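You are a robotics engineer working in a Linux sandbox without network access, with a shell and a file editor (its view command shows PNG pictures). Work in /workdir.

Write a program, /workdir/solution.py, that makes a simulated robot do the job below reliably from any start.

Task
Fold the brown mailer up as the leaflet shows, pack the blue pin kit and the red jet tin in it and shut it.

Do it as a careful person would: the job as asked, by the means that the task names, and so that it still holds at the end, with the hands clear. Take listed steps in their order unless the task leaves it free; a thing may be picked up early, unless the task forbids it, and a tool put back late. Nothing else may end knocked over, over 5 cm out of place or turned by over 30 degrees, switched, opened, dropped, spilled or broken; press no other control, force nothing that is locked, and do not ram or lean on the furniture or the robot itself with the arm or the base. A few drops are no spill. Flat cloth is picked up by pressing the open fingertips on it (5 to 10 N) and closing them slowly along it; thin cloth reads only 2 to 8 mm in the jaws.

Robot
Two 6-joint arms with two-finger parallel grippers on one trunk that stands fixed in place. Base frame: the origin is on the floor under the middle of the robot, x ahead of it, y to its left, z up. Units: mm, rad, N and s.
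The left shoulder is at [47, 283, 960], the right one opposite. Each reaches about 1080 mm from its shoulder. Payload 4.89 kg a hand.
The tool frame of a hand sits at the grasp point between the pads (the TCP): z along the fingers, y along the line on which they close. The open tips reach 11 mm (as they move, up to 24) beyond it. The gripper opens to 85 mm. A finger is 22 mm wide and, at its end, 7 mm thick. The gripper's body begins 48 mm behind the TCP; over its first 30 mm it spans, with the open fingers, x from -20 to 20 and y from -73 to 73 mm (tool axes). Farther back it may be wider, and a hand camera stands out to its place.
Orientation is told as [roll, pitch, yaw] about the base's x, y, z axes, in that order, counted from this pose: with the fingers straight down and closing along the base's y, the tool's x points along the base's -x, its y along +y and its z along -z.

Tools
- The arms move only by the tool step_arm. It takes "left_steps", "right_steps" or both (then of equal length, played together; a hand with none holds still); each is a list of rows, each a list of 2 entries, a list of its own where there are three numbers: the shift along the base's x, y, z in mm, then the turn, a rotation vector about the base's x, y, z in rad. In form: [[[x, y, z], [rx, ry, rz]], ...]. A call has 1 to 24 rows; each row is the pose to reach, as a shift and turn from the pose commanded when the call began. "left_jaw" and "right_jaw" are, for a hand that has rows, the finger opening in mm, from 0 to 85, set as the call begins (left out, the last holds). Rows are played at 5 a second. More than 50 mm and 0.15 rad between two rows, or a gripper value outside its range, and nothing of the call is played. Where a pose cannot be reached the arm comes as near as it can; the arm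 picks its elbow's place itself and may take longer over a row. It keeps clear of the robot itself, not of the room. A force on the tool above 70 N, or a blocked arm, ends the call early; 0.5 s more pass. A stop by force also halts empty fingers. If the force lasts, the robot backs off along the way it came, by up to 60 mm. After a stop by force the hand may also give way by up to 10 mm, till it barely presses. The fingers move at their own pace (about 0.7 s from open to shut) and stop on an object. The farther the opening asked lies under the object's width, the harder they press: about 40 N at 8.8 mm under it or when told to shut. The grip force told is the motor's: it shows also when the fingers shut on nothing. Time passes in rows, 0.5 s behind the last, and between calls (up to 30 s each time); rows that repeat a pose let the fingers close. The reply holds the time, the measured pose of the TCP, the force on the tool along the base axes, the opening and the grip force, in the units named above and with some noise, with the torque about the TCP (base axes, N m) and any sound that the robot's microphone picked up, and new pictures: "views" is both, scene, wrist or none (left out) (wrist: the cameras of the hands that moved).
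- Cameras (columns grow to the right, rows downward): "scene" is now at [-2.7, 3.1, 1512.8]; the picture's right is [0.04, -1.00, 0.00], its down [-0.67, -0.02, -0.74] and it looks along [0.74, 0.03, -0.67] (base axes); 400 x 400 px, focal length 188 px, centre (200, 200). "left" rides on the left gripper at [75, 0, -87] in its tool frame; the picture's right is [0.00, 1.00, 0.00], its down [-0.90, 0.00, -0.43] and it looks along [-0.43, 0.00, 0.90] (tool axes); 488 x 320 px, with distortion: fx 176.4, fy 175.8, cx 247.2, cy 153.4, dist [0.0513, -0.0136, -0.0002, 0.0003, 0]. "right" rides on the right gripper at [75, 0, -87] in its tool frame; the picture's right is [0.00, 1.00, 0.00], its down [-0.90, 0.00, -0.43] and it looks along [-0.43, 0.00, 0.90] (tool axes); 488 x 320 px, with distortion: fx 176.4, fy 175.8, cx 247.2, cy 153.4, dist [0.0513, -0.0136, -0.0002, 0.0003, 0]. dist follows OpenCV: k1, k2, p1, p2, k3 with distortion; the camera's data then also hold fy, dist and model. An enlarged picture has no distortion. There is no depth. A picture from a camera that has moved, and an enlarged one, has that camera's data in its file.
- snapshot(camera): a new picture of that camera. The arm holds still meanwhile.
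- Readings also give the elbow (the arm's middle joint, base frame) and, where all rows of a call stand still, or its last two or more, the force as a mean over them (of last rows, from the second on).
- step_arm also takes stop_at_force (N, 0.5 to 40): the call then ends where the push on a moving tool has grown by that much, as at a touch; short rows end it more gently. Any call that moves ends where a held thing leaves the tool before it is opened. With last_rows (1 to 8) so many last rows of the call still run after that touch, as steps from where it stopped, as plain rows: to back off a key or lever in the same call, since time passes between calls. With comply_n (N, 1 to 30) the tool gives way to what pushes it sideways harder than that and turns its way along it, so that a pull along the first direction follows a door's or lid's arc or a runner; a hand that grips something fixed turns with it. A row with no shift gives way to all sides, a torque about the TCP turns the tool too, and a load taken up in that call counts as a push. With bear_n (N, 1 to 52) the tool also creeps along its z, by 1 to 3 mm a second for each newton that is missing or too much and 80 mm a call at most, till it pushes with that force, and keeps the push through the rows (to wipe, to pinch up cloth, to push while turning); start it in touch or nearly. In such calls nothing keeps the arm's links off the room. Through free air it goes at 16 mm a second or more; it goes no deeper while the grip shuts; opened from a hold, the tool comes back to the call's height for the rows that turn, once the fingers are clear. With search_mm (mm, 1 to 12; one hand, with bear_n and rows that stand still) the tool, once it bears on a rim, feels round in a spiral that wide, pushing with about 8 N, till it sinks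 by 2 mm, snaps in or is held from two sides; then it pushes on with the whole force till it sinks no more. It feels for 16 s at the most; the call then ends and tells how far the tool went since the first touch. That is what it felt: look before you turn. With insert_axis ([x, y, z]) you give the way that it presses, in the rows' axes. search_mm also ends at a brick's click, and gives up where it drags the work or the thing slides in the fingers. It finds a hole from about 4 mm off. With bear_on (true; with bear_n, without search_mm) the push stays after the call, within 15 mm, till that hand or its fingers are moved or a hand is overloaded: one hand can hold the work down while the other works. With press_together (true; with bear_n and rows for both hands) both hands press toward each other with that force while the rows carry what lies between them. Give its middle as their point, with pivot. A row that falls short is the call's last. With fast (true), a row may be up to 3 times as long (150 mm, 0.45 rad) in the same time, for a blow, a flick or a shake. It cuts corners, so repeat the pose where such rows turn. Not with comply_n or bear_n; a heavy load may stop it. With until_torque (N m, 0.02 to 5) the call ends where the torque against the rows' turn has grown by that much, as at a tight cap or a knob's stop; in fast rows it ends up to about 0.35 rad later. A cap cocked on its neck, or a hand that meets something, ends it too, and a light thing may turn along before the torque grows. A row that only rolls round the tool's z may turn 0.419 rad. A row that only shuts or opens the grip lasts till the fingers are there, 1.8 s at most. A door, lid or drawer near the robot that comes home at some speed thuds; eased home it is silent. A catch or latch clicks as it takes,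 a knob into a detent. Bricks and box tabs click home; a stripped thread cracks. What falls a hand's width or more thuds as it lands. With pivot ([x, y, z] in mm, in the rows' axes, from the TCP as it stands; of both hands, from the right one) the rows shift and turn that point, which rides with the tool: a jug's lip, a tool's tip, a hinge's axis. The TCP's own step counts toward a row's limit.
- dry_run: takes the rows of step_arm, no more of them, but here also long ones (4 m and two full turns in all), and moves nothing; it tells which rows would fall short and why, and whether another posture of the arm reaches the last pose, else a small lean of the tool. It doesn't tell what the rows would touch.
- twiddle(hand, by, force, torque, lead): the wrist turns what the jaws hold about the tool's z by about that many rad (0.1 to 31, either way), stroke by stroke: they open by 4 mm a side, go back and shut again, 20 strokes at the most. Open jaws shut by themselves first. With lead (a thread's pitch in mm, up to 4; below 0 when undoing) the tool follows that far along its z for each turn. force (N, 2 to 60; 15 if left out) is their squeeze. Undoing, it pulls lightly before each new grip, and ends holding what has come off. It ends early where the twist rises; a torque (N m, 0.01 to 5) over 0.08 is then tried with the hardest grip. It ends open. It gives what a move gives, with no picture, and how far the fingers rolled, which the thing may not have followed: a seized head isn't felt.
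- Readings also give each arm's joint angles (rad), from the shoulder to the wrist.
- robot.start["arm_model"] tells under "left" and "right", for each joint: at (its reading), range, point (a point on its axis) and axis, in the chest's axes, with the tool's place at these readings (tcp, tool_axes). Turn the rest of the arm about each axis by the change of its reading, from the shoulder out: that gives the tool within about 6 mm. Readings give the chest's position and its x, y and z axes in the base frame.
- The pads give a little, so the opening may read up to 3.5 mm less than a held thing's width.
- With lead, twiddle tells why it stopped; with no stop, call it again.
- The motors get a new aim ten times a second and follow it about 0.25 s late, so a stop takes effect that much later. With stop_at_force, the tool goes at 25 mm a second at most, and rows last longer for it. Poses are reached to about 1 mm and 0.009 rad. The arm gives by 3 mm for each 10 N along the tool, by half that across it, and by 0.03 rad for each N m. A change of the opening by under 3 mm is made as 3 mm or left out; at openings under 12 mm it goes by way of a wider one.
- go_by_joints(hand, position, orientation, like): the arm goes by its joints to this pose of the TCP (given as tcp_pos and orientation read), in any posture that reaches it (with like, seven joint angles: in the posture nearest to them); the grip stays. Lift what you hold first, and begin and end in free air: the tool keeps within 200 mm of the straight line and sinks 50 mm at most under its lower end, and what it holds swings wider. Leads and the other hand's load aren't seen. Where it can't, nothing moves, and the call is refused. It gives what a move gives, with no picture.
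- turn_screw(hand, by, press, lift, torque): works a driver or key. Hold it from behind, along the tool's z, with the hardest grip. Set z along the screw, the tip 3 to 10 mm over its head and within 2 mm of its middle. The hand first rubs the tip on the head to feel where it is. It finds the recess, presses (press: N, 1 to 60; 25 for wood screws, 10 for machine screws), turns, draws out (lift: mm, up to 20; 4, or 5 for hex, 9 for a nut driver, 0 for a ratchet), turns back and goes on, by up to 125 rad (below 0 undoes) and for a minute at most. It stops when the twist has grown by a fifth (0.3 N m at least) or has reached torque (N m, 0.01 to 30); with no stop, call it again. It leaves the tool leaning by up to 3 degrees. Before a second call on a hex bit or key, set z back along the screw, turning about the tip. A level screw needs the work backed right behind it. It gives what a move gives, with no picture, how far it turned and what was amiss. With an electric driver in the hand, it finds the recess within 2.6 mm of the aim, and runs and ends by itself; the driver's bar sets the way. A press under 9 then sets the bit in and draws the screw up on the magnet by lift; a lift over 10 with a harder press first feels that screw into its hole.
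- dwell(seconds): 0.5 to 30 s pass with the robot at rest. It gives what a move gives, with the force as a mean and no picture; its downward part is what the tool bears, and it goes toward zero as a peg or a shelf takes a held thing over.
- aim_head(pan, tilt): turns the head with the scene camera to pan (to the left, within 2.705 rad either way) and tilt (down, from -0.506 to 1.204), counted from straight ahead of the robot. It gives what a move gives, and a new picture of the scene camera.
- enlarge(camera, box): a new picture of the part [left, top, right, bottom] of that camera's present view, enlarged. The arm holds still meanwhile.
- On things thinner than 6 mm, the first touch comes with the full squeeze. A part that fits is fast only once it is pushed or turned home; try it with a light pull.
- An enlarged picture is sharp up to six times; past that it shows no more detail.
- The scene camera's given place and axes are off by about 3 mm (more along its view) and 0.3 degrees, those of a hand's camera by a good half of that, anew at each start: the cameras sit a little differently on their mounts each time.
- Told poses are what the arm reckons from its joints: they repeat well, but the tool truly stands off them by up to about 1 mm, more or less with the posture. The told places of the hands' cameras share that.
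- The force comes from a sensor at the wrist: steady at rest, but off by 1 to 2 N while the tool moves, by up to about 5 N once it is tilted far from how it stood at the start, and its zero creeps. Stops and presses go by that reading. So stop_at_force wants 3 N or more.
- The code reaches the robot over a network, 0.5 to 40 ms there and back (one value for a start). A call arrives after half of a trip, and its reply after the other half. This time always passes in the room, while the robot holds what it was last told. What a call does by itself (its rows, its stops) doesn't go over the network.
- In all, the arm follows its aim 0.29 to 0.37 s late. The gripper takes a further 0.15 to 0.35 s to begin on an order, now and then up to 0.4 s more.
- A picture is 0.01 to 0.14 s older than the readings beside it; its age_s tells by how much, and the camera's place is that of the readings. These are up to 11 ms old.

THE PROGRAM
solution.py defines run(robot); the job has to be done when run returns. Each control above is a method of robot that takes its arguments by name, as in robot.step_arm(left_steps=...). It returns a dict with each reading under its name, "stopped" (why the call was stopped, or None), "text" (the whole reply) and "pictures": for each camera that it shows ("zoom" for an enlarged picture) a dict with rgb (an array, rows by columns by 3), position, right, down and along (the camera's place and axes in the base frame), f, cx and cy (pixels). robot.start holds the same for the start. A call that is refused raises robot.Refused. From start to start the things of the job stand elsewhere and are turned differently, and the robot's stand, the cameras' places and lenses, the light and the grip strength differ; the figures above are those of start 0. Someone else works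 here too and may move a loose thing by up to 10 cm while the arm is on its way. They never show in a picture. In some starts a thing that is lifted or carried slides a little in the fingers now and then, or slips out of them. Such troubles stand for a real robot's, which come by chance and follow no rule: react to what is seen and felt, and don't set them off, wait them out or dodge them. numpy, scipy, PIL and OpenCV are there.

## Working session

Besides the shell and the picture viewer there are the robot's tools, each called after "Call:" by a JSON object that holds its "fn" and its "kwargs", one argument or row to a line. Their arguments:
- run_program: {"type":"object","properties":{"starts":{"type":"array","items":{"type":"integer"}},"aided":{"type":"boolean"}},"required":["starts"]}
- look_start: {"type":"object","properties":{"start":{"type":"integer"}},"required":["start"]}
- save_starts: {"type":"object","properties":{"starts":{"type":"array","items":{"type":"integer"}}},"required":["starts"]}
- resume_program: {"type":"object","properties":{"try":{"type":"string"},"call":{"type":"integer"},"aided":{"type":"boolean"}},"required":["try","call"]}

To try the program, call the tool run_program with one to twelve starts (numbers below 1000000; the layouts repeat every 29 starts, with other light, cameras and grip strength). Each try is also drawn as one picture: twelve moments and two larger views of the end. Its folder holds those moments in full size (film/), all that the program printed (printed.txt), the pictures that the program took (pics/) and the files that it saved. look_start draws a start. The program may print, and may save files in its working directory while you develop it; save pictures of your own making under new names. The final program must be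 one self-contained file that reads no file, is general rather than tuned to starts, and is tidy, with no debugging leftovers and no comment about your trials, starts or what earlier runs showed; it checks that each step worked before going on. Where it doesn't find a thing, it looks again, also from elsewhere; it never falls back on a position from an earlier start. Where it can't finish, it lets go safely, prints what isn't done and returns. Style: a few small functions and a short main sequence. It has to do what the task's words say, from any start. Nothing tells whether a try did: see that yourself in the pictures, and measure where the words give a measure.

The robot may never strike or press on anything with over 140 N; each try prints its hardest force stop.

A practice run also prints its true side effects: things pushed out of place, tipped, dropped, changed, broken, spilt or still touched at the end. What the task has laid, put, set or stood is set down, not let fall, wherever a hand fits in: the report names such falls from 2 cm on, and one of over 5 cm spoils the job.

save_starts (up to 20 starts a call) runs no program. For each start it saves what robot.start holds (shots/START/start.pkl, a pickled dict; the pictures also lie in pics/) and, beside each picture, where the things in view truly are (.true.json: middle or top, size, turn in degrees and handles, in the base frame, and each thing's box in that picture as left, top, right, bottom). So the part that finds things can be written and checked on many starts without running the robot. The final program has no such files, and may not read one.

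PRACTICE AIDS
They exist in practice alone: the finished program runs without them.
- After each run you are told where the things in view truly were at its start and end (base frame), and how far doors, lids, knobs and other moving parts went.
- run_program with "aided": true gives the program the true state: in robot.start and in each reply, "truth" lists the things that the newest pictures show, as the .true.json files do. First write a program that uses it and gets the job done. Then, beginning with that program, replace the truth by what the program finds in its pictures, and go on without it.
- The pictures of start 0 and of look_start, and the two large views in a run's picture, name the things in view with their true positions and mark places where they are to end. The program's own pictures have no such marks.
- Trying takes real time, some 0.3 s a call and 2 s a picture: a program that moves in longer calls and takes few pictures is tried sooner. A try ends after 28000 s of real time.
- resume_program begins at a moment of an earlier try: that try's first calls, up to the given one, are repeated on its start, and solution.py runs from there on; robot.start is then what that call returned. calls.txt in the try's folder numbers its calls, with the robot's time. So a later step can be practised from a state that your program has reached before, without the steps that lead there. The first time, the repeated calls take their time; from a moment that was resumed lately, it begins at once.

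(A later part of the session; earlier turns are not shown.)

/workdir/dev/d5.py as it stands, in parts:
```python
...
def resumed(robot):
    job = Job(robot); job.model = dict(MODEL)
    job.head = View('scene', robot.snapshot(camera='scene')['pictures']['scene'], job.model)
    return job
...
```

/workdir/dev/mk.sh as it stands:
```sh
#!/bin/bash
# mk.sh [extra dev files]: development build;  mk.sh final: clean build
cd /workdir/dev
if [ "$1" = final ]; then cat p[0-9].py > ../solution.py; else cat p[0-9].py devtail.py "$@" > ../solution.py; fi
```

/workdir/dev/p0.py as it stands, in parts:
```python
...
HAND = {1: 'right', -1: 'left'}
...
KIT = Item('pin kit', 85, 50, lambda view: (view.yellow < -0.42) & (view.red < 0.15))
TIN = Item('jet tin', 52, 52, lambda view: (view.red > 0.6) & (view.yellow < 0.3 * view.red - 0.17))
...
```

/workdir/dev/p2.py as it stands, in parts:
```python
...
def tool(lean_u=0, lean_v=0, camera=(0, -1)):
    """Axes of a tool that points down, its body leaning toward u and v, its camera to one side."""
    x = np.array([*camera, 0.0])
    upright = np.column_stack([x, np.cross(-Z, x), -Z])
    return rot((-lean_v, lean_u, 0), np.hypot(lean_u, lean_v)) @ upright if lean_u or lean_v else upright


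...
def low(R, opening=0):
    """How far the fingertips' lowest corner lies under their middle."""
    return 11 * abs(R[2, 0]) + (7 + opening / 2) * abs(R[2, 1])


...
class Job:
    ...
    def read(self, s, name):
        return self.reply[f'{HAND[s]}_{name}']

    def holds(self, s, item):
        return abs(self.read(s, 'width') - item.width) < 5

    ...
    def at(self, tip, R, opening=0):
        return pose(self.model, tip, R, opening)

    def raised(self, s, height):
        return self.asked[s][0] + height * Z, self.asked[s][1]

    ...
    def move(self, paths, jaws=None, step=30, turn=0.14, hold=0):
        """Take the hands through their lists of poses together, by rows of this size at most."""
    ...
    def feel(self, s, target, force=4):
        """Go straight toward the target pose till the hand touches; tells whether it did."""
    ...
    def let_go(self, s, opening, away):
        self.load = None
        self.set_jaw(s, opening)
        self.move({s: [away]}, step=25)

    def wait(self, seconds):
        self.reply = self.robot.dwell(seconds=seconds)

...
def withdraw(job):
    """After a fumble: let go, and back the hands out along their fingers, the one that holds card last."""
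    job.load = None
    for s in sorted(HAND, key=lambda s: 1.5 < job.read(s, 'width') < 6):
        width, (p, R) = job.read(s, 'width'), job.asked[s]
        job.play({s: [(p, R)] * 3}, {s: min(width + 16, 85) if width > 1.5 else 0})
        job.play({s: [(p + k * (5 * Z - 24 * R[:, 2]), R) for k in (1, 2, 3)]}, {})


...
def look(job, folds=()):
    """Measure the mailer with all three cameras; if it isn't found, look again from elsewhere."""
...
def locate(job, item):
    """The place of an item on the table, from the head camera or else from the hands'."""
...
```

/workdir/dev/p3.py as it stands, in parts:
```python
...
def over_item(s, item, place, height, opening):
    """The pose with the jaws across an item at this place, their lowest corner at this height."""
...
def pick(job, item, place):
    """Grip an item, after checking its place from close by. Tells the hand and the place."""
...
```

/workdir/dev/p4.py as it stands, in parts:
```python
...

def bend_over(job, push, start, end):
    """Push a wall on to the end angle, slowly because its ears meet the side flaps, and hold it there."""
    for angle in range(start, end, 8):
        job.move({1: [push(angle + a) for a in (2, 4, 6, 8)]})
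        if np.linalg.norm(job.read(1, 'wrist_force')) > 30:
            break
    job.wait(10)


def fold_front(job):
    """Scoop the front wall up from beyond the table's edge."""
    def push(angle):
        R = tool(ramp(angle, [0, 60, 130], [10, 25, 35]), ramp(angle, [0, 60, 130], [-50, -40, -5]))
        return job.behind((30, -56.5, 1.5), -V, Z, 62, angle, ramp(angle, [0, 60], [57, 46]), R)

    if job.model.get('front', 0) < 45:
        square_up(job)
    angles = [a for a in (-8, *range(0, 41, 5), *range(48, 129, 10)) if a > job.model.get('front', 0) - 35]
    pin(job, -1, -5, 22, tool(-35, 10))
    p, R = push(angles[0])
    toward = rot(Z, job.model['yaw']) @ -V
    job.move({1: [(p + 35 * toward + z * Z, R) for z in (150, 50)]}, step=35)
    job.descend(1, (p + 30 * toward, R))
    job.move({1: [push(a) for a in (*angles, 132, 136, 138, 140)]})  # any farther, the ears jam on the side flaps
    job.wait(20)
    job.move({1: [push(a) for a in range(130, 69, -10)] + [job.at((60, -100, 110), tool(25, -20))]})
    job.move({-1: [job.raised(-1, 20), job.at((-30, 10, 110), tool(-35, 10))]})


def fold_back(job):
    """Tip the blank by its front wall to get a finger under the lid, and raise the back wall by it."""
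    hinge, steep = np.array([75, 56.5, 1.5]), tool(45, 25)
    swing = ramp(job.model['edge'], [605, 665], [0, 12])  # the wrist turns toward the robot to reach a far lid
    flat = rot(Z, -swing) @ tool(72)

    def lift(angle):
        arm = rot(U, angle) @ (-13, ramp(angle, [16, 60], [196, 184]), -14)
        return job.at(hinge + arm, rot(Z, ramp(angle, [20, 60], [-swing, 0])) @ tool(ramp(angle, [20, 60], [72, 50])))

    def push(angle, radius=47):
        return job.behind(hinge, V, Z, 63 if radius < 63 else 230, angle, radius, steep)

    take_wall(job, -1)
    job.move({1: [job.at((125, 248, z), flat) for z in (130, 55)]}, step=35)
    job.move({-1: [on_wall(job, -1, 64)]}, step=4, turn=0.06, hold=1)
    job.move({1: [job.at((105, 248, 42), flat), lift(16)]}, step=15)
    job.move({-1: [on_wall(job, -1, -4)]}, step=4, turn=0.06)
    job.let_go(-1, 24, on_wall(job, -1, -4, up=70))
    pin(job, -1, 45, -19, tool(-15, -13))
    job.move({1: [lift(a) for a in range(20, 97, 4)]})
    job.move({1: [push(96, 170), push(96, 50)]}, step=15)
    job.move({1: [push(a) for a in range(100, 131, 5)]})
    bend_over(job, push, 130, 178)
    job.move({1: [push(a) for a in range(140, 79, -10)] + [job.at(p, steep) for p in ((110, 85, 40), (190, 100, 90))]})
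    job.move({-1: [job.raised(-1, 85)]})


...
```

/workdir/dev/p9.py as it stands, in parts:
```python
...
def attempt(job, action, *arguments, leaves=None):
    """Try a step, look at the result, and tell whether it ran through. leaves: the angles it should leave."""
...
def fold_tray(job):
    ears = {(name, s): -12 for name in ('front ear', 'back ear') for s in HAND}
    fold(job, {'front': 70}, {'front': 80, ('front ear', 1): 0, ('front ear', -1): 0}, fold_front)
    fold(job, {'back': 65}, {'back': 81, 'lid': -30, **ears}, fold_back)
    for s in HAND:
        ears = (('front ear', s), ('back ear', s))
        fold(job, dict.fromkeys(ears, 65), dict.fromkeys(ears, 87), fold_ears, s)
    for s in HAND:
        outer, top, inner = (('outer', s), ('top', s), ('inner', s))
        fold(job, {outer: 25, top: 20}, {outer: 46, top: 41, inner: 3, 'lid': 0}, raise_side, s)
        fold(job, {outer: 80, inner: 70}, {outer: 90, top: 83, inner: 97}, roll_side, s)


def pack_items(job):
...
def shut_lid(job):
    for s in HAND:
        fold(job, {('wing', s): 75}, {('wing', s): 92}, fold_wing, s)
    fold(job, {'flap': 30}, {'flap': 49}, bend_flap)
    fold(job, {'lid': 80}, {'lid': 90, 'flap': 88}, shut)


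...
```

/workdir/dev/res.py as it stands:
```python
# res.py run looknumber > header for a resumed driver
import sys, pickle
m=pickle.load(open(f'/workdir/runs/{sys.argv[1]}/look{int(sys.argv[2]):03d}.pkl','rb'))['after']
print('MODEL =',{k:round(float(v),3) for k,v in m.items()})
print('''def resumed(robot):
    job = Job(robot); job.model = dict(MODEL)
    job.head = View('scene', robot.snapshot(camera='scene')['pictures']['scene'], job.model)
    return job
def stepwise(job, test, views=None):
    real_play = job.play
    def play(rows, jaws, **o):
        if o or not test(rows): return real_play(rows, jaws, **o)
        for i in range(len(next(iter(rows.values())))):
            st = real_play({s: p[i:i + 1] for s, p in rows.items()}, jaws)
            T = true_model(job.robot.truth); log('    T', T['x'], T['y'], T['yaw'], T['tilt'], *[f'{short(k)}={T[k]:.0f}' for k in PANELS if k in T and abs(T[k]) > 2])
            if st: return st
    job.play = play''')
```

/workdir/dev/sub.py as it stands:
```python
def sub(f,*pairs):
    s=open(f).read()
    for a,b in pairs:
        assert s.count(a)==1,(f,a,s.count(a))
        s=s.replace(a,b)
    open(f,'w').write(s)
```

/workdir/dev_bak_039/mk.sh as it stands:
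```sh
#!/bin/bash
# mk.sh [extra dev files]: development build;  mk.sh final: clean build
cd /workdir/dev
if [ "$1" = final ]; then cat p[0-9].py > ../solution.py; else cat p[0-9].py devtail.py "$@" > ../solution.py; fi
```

Call:
{"fn": "run_program", "kwargs": {
  "starts": [213,95,110],
  "aided": true
}}

```text
start 213: the program ran to its end; ended at 77 s after 34 calls; force stops 0; side effects: none; picture: runs/044_start213/film.png
truly, at the start (base frame, mm): brown mailer middle [688.0, -42.0, 741.0], turned -65.0 degrees; blue pin kit middle [730.0, 332.0, 749.0], turned -164.0 degrees; brown mailer inside top [691.0, -40.0, 743.0], turned -65.0 degrees; red jet tin middle [703.0, -351.0, 749.0], turned -133.0 degrees; brown mailer right front ear middle [660.0, -188.0, 741.0], turned to -0.0 degrees (shut 90.0, open 0.0); brown mailer left inner wall middle [603.0, 138.0, 741.0], turned to 0.0 degrees (shut 90.0, open 0.0); brown mailer right inner wall middle [772.0, -222.0, 741.0], turned to 0.0 degrees (shut 90.0, open 0.0); brown mailer left wall top middle [618.0, 107.0, 741.0], turned to 0.0 degrees (shut 90.0, open 0.0); brown mailer right wall top middle [758.0, -191.0, 741.0], turned to 0.0 degrees (shut 90.0, open 0.0); brown mailer right outer wall middle [743.0, -160.0, 741.0], turned to -0.0 degrees (shut 90.0, open 0.0); brown mailer left outer wall middle [633.0, 76.0, 741.0], turned to -0.0 degrees (shut 90.0, open 0.0); brown mailer left back ear middle [715.0, 103.0, 741.0], turned to 0.0 degrees (shut 90.0, open 0.0); brown mailer left front ear middle [558.0, 30.0, 741.0], turned to -0.0 degrees (shut 90.0, open 0.0); brown mailer front wall middle [608.0, -79.0, 741.0], turned to 0.0 degrees (shut 90.0, open 0.0); brown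 mailer left lid wing middle [799.0, 132.0, 741.0], turned to 0.0 degrees (shut 90.0, open 0.0); brown mailer right back ear middle [817.0, -114.0, 741.0], turned to 0.0 degrees (shut 90.0, open 0.0)
truly, at the end (base frame, mm): brown mailer middle [633.0, -1.0, 741.0], turned -87.0 degrees; blue pin kit middle [730.0, 332.0, 749.0], turned -164.0 degrees; brown mailer inside top [637.0, -1.0, 743.0], turned -87.0 degrees; red jet tin middle [703.0, -351.0, 749.0], turned -133.0 degrees; brown mailer right inner wall middle [642.0, -200.0, 742.0], turned to 0.0 degrees (shut 90.0, open 0.0); brown mailer left inner wall middle [624.0, 198.0, 742.0], turned to 0.0 degrees (shut 90.0, open 0.0); brown mailer right wall top middle [641.0, -166.0, 742.0], turned to 0.0 degrees (shut 90.0, open 0.0); brown mailer right front ear middle [577.0, -124.0, 771.0], turned to -0.1 degrees (shut 90.0, open 0.0); brown mailer left wall top middle [625.0, 164.0, 742.0], turned to 0.0 degrees (shut 90.0, open 0.0); brown mailer left front ear middle [565.0, 116.0, 771.0], turned to -0.1 degrees (shut 90.0, open 0.0); brown mailer right outer wall middle [639.0, -131.0, 742.0], turned to 0.1 degrees (shut 90.0, open 0.0); brown mailer left outer wall middle [627.0, 129.0, 742.0], turned to 0.0 degrees (shut 90.0, open 0.0); brown mailer left back ear middle [714.0, 123.0, 742.0], turned to 0.1 degrees (shut 90.0, open 0.0); brown mailer right back ear middle [725.0, -117.0, 742.0], turned to 0.0 degrees (shut 90.0, open 0.0); brown mailer left lid wing middle [802.0, 117.0, 742.0], turned to 0.0 degrees (shut 90.0, open 0.0); brown mailer right lid wing middle [813.0, -103.0, 742.0], turned to 0.0 degrees (shut 90.0, open 0.0)
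truly, parts that move: brown mailer right front ear turns from 90 (shut) to 0 (open) degrees: -0 at the start, -0.1 to -0 on the way, -0.1 at the end; brown mailer left inner wall turns from 90 (shut) to 0 (open) degrees: 0 at the start, 0 to 0 on the way, 0 at the end; brown mailer right inner wall turns from 90 (shut) to 0 (open) degrees: 0 at the start, 0 to 0 on the way, 0 at the end; brown mailer left wall top turns from 90 (shut) to 0 (open) degrees: 0 at the start, 0 to 0 on the way, 0 at the end; brown mailer right wall top turns from 90 (shut) to 0 (open) degrees: 0 at the start, 0 to 0 on the way, 0 at the end; brown mailer right outer wall turns from 90 (shut) to 0 (open) degrees: -0 at the start, -0 to 0.1 on the way, 0.1 at the end; brown mailer left outer wall turns from 90 (shut) to 0 (open) degrees: -0 at the start, -0 to 0.1 on the way, 0 at the end; brown mailer left back ear turns from 90 (shut) to 0 (open) degrees: 0 at the start, 0 to 0.1 on the way, 0.1 at the end

start 95: the program ran to its end; ended at 83 s after 39 calls; force stops 0; side effects: none; picture: runs/044_start95/film.png
truly, at the start (base frame, mm): brown mailer middle [676.0, -23.0, 741.0], turned -68.0 degrees; blue pin kit middle [752.0, 308.0, 749.0], turned -116.0 degrees; brown mailer inside top [680.0, -22.0, 743.0], turned -68.0 degrees; red jet tin middle [854.0, -295.0, 749.0], turned 26.0 degrees; brown mailer left inner wall middle [602.0, 162.0, 741.0], turned to 0.0 degrees (shut 90.0, open 0.0); brown mailer left back ear middle [712.0, 121.0, 741.0], turned to 0.0 degrees (shut 90.0, open 0.0); brown mailer left wall top middle [615.0, 130.0, 741.0], turned to 0.0 degrees (shut 90.0, open 0.0); brown mailer left lid wing middle [797.0, 144.0, 741.0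], turned to 0.0 degrees (shut 90.0, open 0.0); brown mailer right front ear middle [640.0, -167.0, 741.0], turned to -0.0 degrees (shut 90.0, open 0.0); brown mailer left outer wall middle [627.0, 98.0, 741.0], turned to -0.0 degrees (shut 90.0, open 0.0); brown mailer right inner wall middle [750.0, -208.0, 741.0], turned to 0.0 degrees (shut 90.0, open 0.0); brown mailer right wall top middle [737.0, -176.0, 741.0], turned to 0.0 degrees (shut 90.0, open 0.0); brown mailer right outer wall middle [724.0, -144.0, 741.0], turned to -0.0 degrees (shut 90.0, open 0.0); brown mailer left front ear middle [551.0, 56.0, 741.0], turned to -0.0 degrees (shut 90.0, open 0.0); brown mailer lid middle [838.0, 42.0, 741.0], turned to -0.0 degrees (shut 90.0, open 0.0); brown mailer back wall middle [758.0, 10.0, 741.0], turned to -0.0 degrees (shut 90.0, open 0.0)
truly, at the end (base frame, mm): brown mailer middle [634.0, -1.0, 742.0], turned -88.0 degrees; blue pin kit middle [752.0, 308.0, 749.0], turned -116.0 degrees; brown mailer inside top [638.0, -1.0, 743.0], turned -88.0 degrees; red jet tin middle [854.0, -295.0, 749.0], turned 26.0 degrees; brown mailer right inner wall middle [641.0, -200.0, 742.0], turned to -0.0 degrees (shut 90.0, open 0.0); brown mailer left inner wall middle [626.0, 198.0, 742.0], turned to 0.0 degrees (shut 90.0, open 0.0); brown mailer right wall top middle [640.0, -166.0, 742.0], turned to -0.0 degrees (shut 90.0, open 0.0); brown mailer left wall top middle [628.0, 164.0, 742.0], turned to 0.0 degrees (shut 90.0, open 0.0); brown mailer right front ear middle [576.0, -123.0, 771.0], turned to -1.4 degrees (shut 90.0, open 0.0); brown mailer left front ear middle [567.0, 116.0, 771.0], turned to -1.4 degrees (shut 90.0, open 0.0); brown mailer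 right outer wall middle [639.0, -131.0, 742.0], turned to 0.0 degrees (shut 90.0, open 0.0); brown mailer left outer wall middle [629.0, 129.0, 742.0], turned to 0.1 degrees (shut 90.0, open 0.0); brown mailer left back ear middle [716.0, 122.0, 742.0], turned to 0.1 degrees (shut 90.0, open 0.0); brown mailer right back ear middle [725.0, -118.0, 742.0], turned to 0.0 degrees (shut 90.0, open 0.0); brown mailer left lid wing middle [804.0, 116.0, 742.0], turned to 0.0 degrees (shut 90.0, open 0.0); brown mailer right lid wing middle [813.0, -105.0, 742.0], turned to 0.0 degrees (shut 90.0, open 0.0)
truly, parts that move: brown mailer left inner wall turns from 90 (shut) to 0 (open) degrees: 0 at the start, 0 to 0 on the way, 0 at the end; brown mailer left back ear turns from 90 (shut) to 0 (open) degrees: 0 at the start, 0 to 0.1 on the way, 0.1 at the end; brown mailer left wall top turns from 90 (shut) to 0 (open) degrees: 0 at the start, 0 to 0 on the way, 0 at the end; brown mailer left lid wing turns from 90 (shut) to 0 (open) degrees: 0 at the start, 0 to 0 on the way, 0 at the end; brown mailer right front ear turns from 90 (shut) to 0 (open) degrees: -0 at the start, -1.4 to -0 on the way, -1.4 at the end; brown mailer left outer wall turns from 90 (shut) to 0 (open) degrees: -0 at the start, -0 to 0.1 on the way, 0.1 at the end; brown mailer right inner wall turns from 90 (shut) to 0 (open) degrees: 0 at the start, 0 to 0 on the way, -0 at the end; brown mailer right wall top turns from 90 (shut) to 0 (open) degrees: 0 at the start, 0 to 0 on the way, -0 at the end

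start 110: the program ran to its end; ended at 97 s after 51 calls; force stops 0; side effects: none; picture: runs/044_start110/film.png
truly, at the start (base frame, mm): brown mailer middle [754.0, 34.0, 741.0], turned -73.0 degrees; blue pin kit middle [850.0, 315.0, 749.0], turned -11.0 degrees; brown mailer inside top [758.0, 35.0, 743.0], turned -73.0 degrees; red jet tin middle [950.0, -203.0, 749.0], turned 42.0 degrees; brown mailer left inner wall middle [694.0, 224.0, 741.0], turned to 0.0 degrees (shut 90.0, open 0.0); brown mailer left wall top middle [705.0, 191.0, 741.0], turned to 0.0 degrees (shut 90.0, open 0.0); brown mailer left outer wall middle [715.0, 158.0, 741.0], turned to -0.0 degrees (shut 90.0, open 0.0); brown mailer left front ear middle [635.0, 123.0, 741.0], turned to -0.0 degrees (shut 90.0, open 0.0); brown mailer left back ear middle [801.0, 175.0, 741.0], turned to 0.0 degrees (shut 90.0, open 0.0); brown mailer right front ear middle [707.0, -106.0, 741.0], turned to -0.0 degrees (shut 90.0, open 0.0); brown mailer left lid wing middle [888.0, 192.0, 741.0], turned to 0.0 degrees (shut 90.0, open 0.0); brown mailer front wall middle [670.0, 8.0, 741.0], turned to 0.0 degrees (shut 90.0, open 0.0); brown mailer right inner wall middle [814.0, -156.0, 741.0], turned to 0.0 degrees (shut 90.0, open 0.0); brown mailer back wall middle [838.0, 61.0, 741.0], turned to -0.0 degrees (shut 90.0, open 0.0); brown mailer right wall top middle [803.0, -123.0, 741.0], turned to 0.0 degrees (shut 90.0, open 0.0); brown mailer right outer wall middle [793.0, -90.0, 741.0], turned to -0.0 degrees (shut 90.0, open 0.0)
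truly, at the end (base frame, mm): brown mailer middle [685.0, -1.0, 742.0], turned -87.0 degrees; blue pin kit middle [850.0, 315.0, 749.0], turned -11.0 degrees; brown mailer inside top [689.0, -1.0, 743.0], turned -87.0 degrees; red jet tin middle [874.0, -300.0, 749.0], turned 33.0 degrees; brown mailer right inner wall middle [694.0, -200.0, 742.0], turned to -0.0 degrees (shut 90.0, open 0.0); brown mailer left inner wall middle [676.0, 197.0, 742.0], turned to 0.0 degrees (shut 90.0, open 0.0); brown mailer right wall top middle [692.0, -166.0, 742.0], turned to 0.0 degrees (shut 90.0, open 0.0); brown mailer right front ear middle [628.0, -124.0, 771.0], turned to -0.5 degrees (shut 90.0, open 0.0); brown mailer left wall top middle [677.0, 163.0, 742.0], turned to 0.0 degrees (shut 90.0, open 0.0); brown mailer left front ear middle [617.0, 116.0, 771.0], turned to -0.5 degrees (shut 90.0, open 0.0); brown mailer right outer wall middle [691.0, -131.0, 742.0], turned to -0.0 degrees (shut 90.0, open 0.0); brown mailer left outer wall middle [679.0, 128.0, 742.0], turned to 0.1 degrees (shut 90.0, open 0.0); brown mailer left back ear middle [766.0, 122.0, 742.0], turned to 0.1 degrees (shut 90.0, open 0.0); brown mailer right back ear middle [777.0, -117.0, 742.0], turned to 0.0 degrees (shut 90.0, open 0.0); brown mailer left lid wing middle [854.0, 117.0, 742.0], turned to 0.0 degrees (shut 90.0, open 0.0); brown mailer right lid wing middle [865.0, -104.0, 742.0], turned to 0.0 degrees (shut 90.0, open 0.0)
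truly, parts that move: brown mailer left inner wall turns from 90 (shut) to 0 (open) degrees: 0 at the start, 0 to 0 on the way, 0 at the end; brown mailer left wall top turns from 90 (shut) to 0 (open) degrees: 0 at the start, 0 to 0 on the way, 0 at the end; brown mailer left outer wall turns from 90 (shut) to 0 (open) degrees: -0 at the start, -0 to 0.1 on the way, 0.1 at the end; brown mailer left front ear turns from 90 (shut) to 0 (open) degrees: -0 at the start, -0.5 to -0 on the way, -0.5 at the end; brown mailer left back ear turns from 90 (shut) to 0 (open) degrees: 0 at the start, 0 to 0.1 on the way, 0.1 at the end; brown mailer right front ear turns from 90 (shut) to 0 (open) degrees: -0 at the start, -0.5 to -0 on the way, -0.5 at the end; brown mailer left lid wing turns from 90 (shut) to 0 (open) degrees: 0 at the start, 0 to 0 on the way, 0 at the end; brown mailer front wall turns from 90 (shut) to 0 (open) degrees: 0 at the start, 0 to 134.5 on the way, 79.9 at the end
```

```bash
cd /workdir/runs && for r in 044*; do tail -7 $r/log.txt | sed -E 's/ +/ /g' | cut -c1-150; done
```

```text
44 69 fold_front:624 L[3,3,16] r[30.0,-30.3,41.1]w0 FR=134 
45 90 wait:387<fold_front L[3,3,15] 
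46 92 fold_front:626 L[2,4,16] r[60.1,-100.4,110.1]w0 FR=80 
47 94 fold_front:627 l[-30.3,10.2,109.3]w0 
48 97 stand_back:405<look l[-214.9,25.0,199.5]w0 r[215.2,14.9,200.0]w0 
51 LOOK [85.1,-0.7,2.5] m429 cpu1 err [2.1,0.3,-0.5] FR=82/80 rfe=-2/-0 lfe=-4/-0
END real 163 s 602.0
27 49 fold_front:624 L[2,2,14] r[29.3,-29.3,39.9]w0 FR=133 
28 70 wait:387<fold_front L[1,2,14] 
29 72 fold_front:626 L[1,1,14] r[60.1,-100.8,109.9]w0 FR=80 
30 74 fold_front:627 l[-29.9,9.2,109.3]w0 
31 77 stand_back:405<look l[-214.6,24.8,199.8]w0 r[215.4,14.7,199.4]w0 
34 LOOK [83.4,-0.3,2.6] m432 cpu1 err [-0.1,0.7,-0.4] FR=82/80 rfe=-2/-0 lfe=-4/-0
END real 138 s 549.48
32 53 fold_front:624 L[1,3,18] r[29.0,-30.0,40.8]w0R[-4,-5,2] FR=135 
33 74 wait:387<fold_front L[1,3,18] R[-4,-4,2]
34 77 fold_front:626 L[1,2,18] r[59.4,-98.9,109.5]w0 FR=80 
35 79 fold_front:627 l[-29.8,10.4,109.3]w0 
36 83 stand_back:405<look l[-214.2,24.2,199.1]w0 r[214.8,16.8,200.1]w0 
39 LOOK [84.0,-3.0,2.1] m436 cpu1 err [2.0,-2.0,0.1] FR=82/80 rfe=-2/-1 lfe=-3/-1
END real 141 s 551.98
```

```bash
cd /workdir/dev && python3 - <<'E'
from sub import sub
sub('p4.py',("""    job.move({1: [push(a) for a in (*angles, 132, 136, 138, 140)]})  # any farther, the ears jam on the side flaps
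    job.wait(20)
""","""    job.move({1: [push(a) for a in (*angles, 132, 135, 138)]})  # any farther, and its ears meet the side flaps
    job.wait(10)
"""))
sub('p9.py',("{'front': 80, ('front ear', 1): 0, ('front ear', -1): 0}","{'front': 79}"),
("""    ears = {(name, s): -12 for name in ('front ear', 'back ear') for s in HAND}
""",""),("{'back': 81, 'lid': -30, **ears}","{'back': 81, 'lid': -30, ('back ear', 1): -12, ('back ear', -1): -12}"))
E
python3 res.py 039_start110 220 > d7.py; cat >> d7.py <<'E'
def stage(job, item, u, v=-10):
    s, place = pick(job, item, locate(job, item)); R = tool(0, -12)
    above = lambda u, v, h: job.at((u, v, h + 3 + low(R)), R, item.width)
    job.move({s: [over_item(s, item, place, 15, item.width), above(230 * s, -10, 15), above(150 * s, -10, 82), above(u * s, v, 82)]}, step=35)
    job.let_go(s, 70, job.raised(s, 40))
def dev_run(robot):
    job = resumed(robot); look(job)
    attempt(job, stage, KIT, 132); attempt(job, stage, TIN, 128)
    pack_items(job); shut_lid(job)
E
./mk.sh d7.py
```

```text
(no output)
```

Call:
{"fn": "resume_program", "kwargs": {
  "try": "039_start110",
  "call": 220,
  "aided": true
}}

```text
start 110: the program ran to its end; ended at 784 s after 187 calls; force stops 0; side effects: none; picture: runs/045_start110/film.png
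truly, at the start (base frame, mm): brown mailer middle [754.0, 34.0, 741.0], turned -73.0 degrees; blue pin kit middle [850.0, 315.0, 749.0], turned -11.0 degrees; brown mailer inside top [758.0, 35.0, 743.0], turned -73.0 degrees; red jet tin middle [950.0, -203.0, 749.0], turned 42.0 degrees; brown mailer left inner wall middle [694.0, 224.0, 741.0], turned to 0.0 degrees (shut 90.0, open 0.0); brown mailer left wall top middle [705.0, 191.0, 741.0], turned to 0.0 degrees (shut 90.0, open 0.0); brown mailer left outer wall middle [715.0, 158.0, 741.0], turned to -0.0 degrees (shut 90.0, open 0.0); brown mailer left front ear middle [635.0, 123.0, 741.0], turned to -0.0 degrees (shut 90.0, open 0.0); brown mailer left back ear middle [801.0, 175.0, 741.0], turned to 0.0 degrees (shut 90.0, open 0.0); brown mailer right front ear middle [707.0, -106.0, 741.0], turned to -0.0 degrees (shut 90.0, open 0.0); brown mailer left lid wing middle [888.0, 192.0, 741.0], turned to 0.0 degrees (shut 90.0, open 0.0); brown mailer front wall middle [670.0, 8.0, 741.0], turned to 0.0 degrees (shut 90.0, open 0.0); brown mailer right inner wall middle [814.0, -156.0, 741.0], turned to 0.0 degrees (shut 90.0, open 0.0); brown mailer back wall middle [838.0, 61.0, 741.0], turned to -0.0 degrees (shut 90.0, open 0.0); brown mailer right wall top middle [803.0, -123.0, 741.0], turned to 0.0 degrees (shut 90.0, open 0.0); brown mailer right outer wall middle [793.0, -90.0, 741.0], turned to -0.0 degrees (shut 90.0, open 0.0)
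truly, at the end (base frame, mm): brown mailer right wall top middle [674.0, -160.0, 805.0], turned to 80.5 degrees (shut 90.0, open 0.0); brown mailer left wall top middle [676.0, 31.0, 805.0], turned to 85.1 degrees (shut 90.0, open 0.0); brown mailer right outer wall middle [674.0, -163.0, 773.0], turned to 89.6 degrees (shut 90.0, open 0.0); brown mailer left outer wall middle [676.0, 34.0, 773.0], turned to 89.6 degrees (shut 90.0, open 0.0); brown mailer right inner wall middle [674.0, -156.0, 775.0], turned to 98.8 degrees (shut 90.0, open 0.0); brown mailer left inner wall middle [676.0, 27.0, 774.0], turned to 94.2 degrees (shut 90.0, open 0.0); brown mailer lid middle [675.0, -64.0, 802.0], turned to 91.3 degrees (shut 90.0, open 0.0); brown mailer back wall middle [731.0, -65.0, 773.0], turned to 91.1 degrees (shut 90.0, open 0.0); brown mailer front wall middle [618.0, -64.0, 773.0], turned to 89.2 degrees (shut 90.0, open 0.0)
truly, parts that move: brown mailer left inner wall turns from 90 (shut) to 0 (open) degrees: 0 at the start, 0 to 108.5 on the way, 94.2 at the end; brown mailer left wall top turns from 90 (shut) to 0 (open) degrees: 0 at the start, 0 to 98.2 on the way, 85.1 at the end; brown mailer left outer wall turns from 90 (shut) to 0 (open) degrees: -0 at the start, -0 to 90.4 on the way, 89.6 at the end; brown mailer left front ear turns from 90 (shut) to 0 (open) degrees: -0 at the start, -23.2 to 152.7 on the way, 89.5 at the end; brown mailer left back ear turns from 90 (shut) to 0 (open) degrees: 0 at the start, -13 to 154.1 on the way, 89.5 at the end; brown mailer right front ear turns from 90 (shut) to 0 (open) degrees: -0 at the start, -23.2 to 152.7 on the way, 89.5 at the end; brown mailer left lid wing turns from 90 (shut) to 0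 (open) degrees: 0 at the start, -1.6 to 158.1 on the way, 91.5 at the end; brown mailer front wall turns from 90 (shut) to 0 (open) degrees: 0 at the start, 0 to 144.8 on the way, 89.2 at the end
stage: the fingers missed the jet tin
pack: the pin kit lay too close to the tray for the open hand
pack: stopped in row 7 (right hand): the held thing left the tool; the commanded pose is now the measured one
```

```bash
cd /workdir/runs && grep -E "LOOK|MOVED|PRINT|find|stopped|END" 045*/log.txt | sed -E 's/ +/ /g' | cut -c1-130
```

```text
5 LOOK [76.8,-1.3,0.1] m348 cpu0 err [1.8,0.7,0.1] FR=93/90 BA=89/90 LI=2/0 rfe=86/90 rbe=93/90 ro=89/90 rt=81/80 ri=97/99 lfe=88 
 find pin kit scene [853.8,317.1,170.3] [3.8,2.1,1.3]
 find pin kit left [853.0,316.8,169.3] [3.0,1.8,0.3]
 MOVED blue pin kit [851.0,318.0,749.0] [665.0,131.0,832.0] 0.0 12
 MOVED blue pin kit [665.0,131.0,832.0] [667.0,131.0,749.0] -1.0 0
18 LOOK [77.0,-1.0,0.1] m304 cpu0 err [1.9,1.0,0.1] FR=92/90 BA=89/90 LI=2/0 rfe=86/90 rbe=93/90 ro=89/90 rt=81/80 ri=97/99 lfe=88
 find jet tin scene [876.0,-300.7,170.7] [3.0,0.3,-0.0]
 find jet tin right [877.0,-301.9,88.7] [4.0,-0.9,0.0]
 MOVED red jet tin [873.0,-301.0,749.0] [820.0,-330.0,749.0] 34.0 0
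PRINT stage: the fingers missed the jet tin
33 LOOK [76.9,-1.2,0.0] m302 cpu0 err [1.9,0.8,0.0] FR=92/90 BA=89/90 LI=2/0 rfe=86/90 rbe=93/90 ro=89/90 rt=81/80 ri=97/99 lfe=88
 find pin kit scene [670.1,132.7,178.7] [3.1,1.7,-0.3]
 MOVED brown mailer [678.0,-2.0,741.0] [679.0,-2.0,749.0] -90.0 8
 MOVED brown mailer [679.0,-2.0,749.0] [678.0,-64.0,742.0] -90.0 0
PRINT pack: the pin kit lay too close to the tray for the open hand
50 LOOK [76.1,-62.2,0.2] m352 cpu0 err [2.0,1.8,0.2] FR=94/90 BA=89/90 LI=1/-1 rfe=86/90 rbe=93/90 ro=89/90 rt=81/80 ri=97/99 lfe=
 find pin kit scene [670.1,132.1,179.3] [3.1,1.1,0.3]
 find pin kit left [669.5,132.8,178.9] [2.5,1.8,-0.1]
 MOVED blue pin kit [667.0,133.0,749.0] [679.0,-51.0,833.0] 0.0 12
 MOVED blue pin kit [679.0,-51.0,833.0] [679.0,-51.0,773.0] 0.0 12
 MOVED blue pin kit [679.0,-51.0,773.0] [679.0,-50.0,761.0] 0.0 12
61 558 feel:367<set_down l[-12.0,4.0,15.0]w50 stopped in row 8 (left hand): 
 MOVED blue pin kit [679.0,-50.0,761.0] [680.0,-50.0,752.0] 0.0 0
69 LOOK [76.1,-63.1,0.3] m348 cpu0 err [2.1,0.9,0.3] FR=94/90 BA=89/90 LI=1/-1 rfe=86/90 rbe=93/90 ro=89/90 rt=81/80 ri=97/99 lfe=
 MOVED blue pin kit [681.0,-50.0,752.0] [681.0,-15.0,752.0] -2.0 0
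82 LOOK [76.7,-63.0,0.1] m352 cpu0 err [1.7,1.0,0.1] FR=95/90 BA=88/90 LI=-2/-4 rfe=86/90 rbe=93/90 ro=89/90 rt=81/80 ri=97/99 lfe
 find jet tin scene [825.6,-330.7,169.4] [5.6,-0.7,-0.0]
 find jet tin right [823.8,-331.0,116.0] [3.8,-1.0,0.0]
 MOVED red jet tin [820.0,-331.0,749.0] [755.0,-314.0,749.0] 31.0 0
92 604 pack:782 r[215.9,-10.4,31.2]w44 stopped in row 7 (right hand): the held thing left the tool
PRINT pack: stopped in row 7 (right hand): the held thing left the tool; the commanded pose is now the measured one
100 LOOK [76.4,-63.0,0.0] m355 cpu0 err [1.4,1.0,0.0] FR=95/90 BA=89/90 LI=-3/-4 rfe=86/90 rbe=93/90 ro=89/90 rt=81/80 ri=97/99 lf
 find jet tin scene [757.9,-312.7,150.0] [2.9,1.3,-0.0]
 find jet tin right [757.9,-315.0,147.6] [2.9,-1.0,-0.0]
 MOVED red jet tin [755.0,-315.0,749.0] [678.0,-83.0,827.0] 34.0 12
 MOVED red jet tin [678.0,-83.0,827.0] [679.0,-83.0,767.0] 34.0 12
 MOVED red jet tin [679.0,-83.0,767.0] [679.0,-83.0,757.0] 34.0 11
112 634 feel:367<set_down r[19.9,4.4,17.2]w51 stopped in row 7 (right hand): 
120 LOOK [76.6,-63.1,0.1] m356 cpu0 err [1.6,0.9,0.1] FR=96/90 BA=89/90 LI=-3/-4 rfe=86/90 rbe=93/90 ro=89/90 rt=81/80 ri=97/99 lf
136 LOOK [74.7,-63.3,-0.1] m355 cpu1 err [1.7,0.7,-0.1] FR=96/90 BA=89/90 LI=-1/-2 rfe=86/90 rbe=93/90 rw=92/92 ro=89/90 rt=81/80 
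150 LOOK [73.3,-63.1,-0.4] m381 cpu1 err [2.2,0.9,-0.4] FR=96/90 BA=89/90 LI=-1/-3 rfe=86/90 rbe=93/90 rw=92/92 ro=89/90 rt=81/80 
166 LOOK [73.8,-63.5,-0.1] m377 cpu1 err [0.7,0.5,-0.1] FR=97/90 BA=89/90 LI=1/0 FL=51/49 rfe=86/90 rbe=93/90 rw=92/92 ro=89/90 rt
180 773 shut:862 r[-0.3,-38.1,87.1]w45 FL=103 LI=69 stopped in row 4 (right hand): the held thing left the tool
187 LOOK [74.1,-63.8,-0.5] m338 cpu1 err [2.0,0.2,-0.5] FR=96/89 BA=91/91 LI=87/91 FL=88/88 rfe=86/90 rbe=93/90 rw=92/92 ro=89/90 
END real 559 s 602.98
```

```bash
cd /workdir/dev && python3 - <<'E'
from sub import sub
sub('p2.py',("""    \"\"\"After a fumble: let go, and back the hands out along their fingers, the one that holds card last.\"\"\"
    job.load = None
""","""    \"\"\"After a fumble: set down what is held, let go, and back the hands out, the one that holds card last.\"\"\"
    for s in HAND:
        if job.load and job.holds(s, job.load):
            job.feel(s, job.raised(s, -100), 3)
    job.load = None
"""))
sub('p4.py',("""def bend_over(job, push, start, end):
    \"\"\"Push a wall on to the end angle, slowly because its ears meet the side flaps, and hold it there.\"\"\"
    for angle in range(start, end, 8):
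        job.move({1: [push(angle + a) for a in (2, 4, 6, 8)]})
        if np.linalg.norm(job.read(1, 'wrist_force')) > 30:
            break
    job.wait(10)


""",""),
("""    bend_over(job, push, 130, 178)
""","""    for angle in range(130, 178, 8):  # slowly, because the ears meet the side flaps
        job.move({1: [push(angle + a) for a in (2, 4, 6, 8)]})
        if np.linalg.norm(job.read(1, 'wrist_force')) > 30:
            break
    job.wait(10)
"""))
E
./mk.sh; python3 mock2.py all 0 2>&1 | tail -4
```

```text
low |y| 300 340 x-edge 62..192 z 11
low |y| 340 380 x-edge 64..155 z 11
low |y| 380 420 x-edge 161..209 z 11
low |y| 420 460 x-edge 188..210 z 11
```

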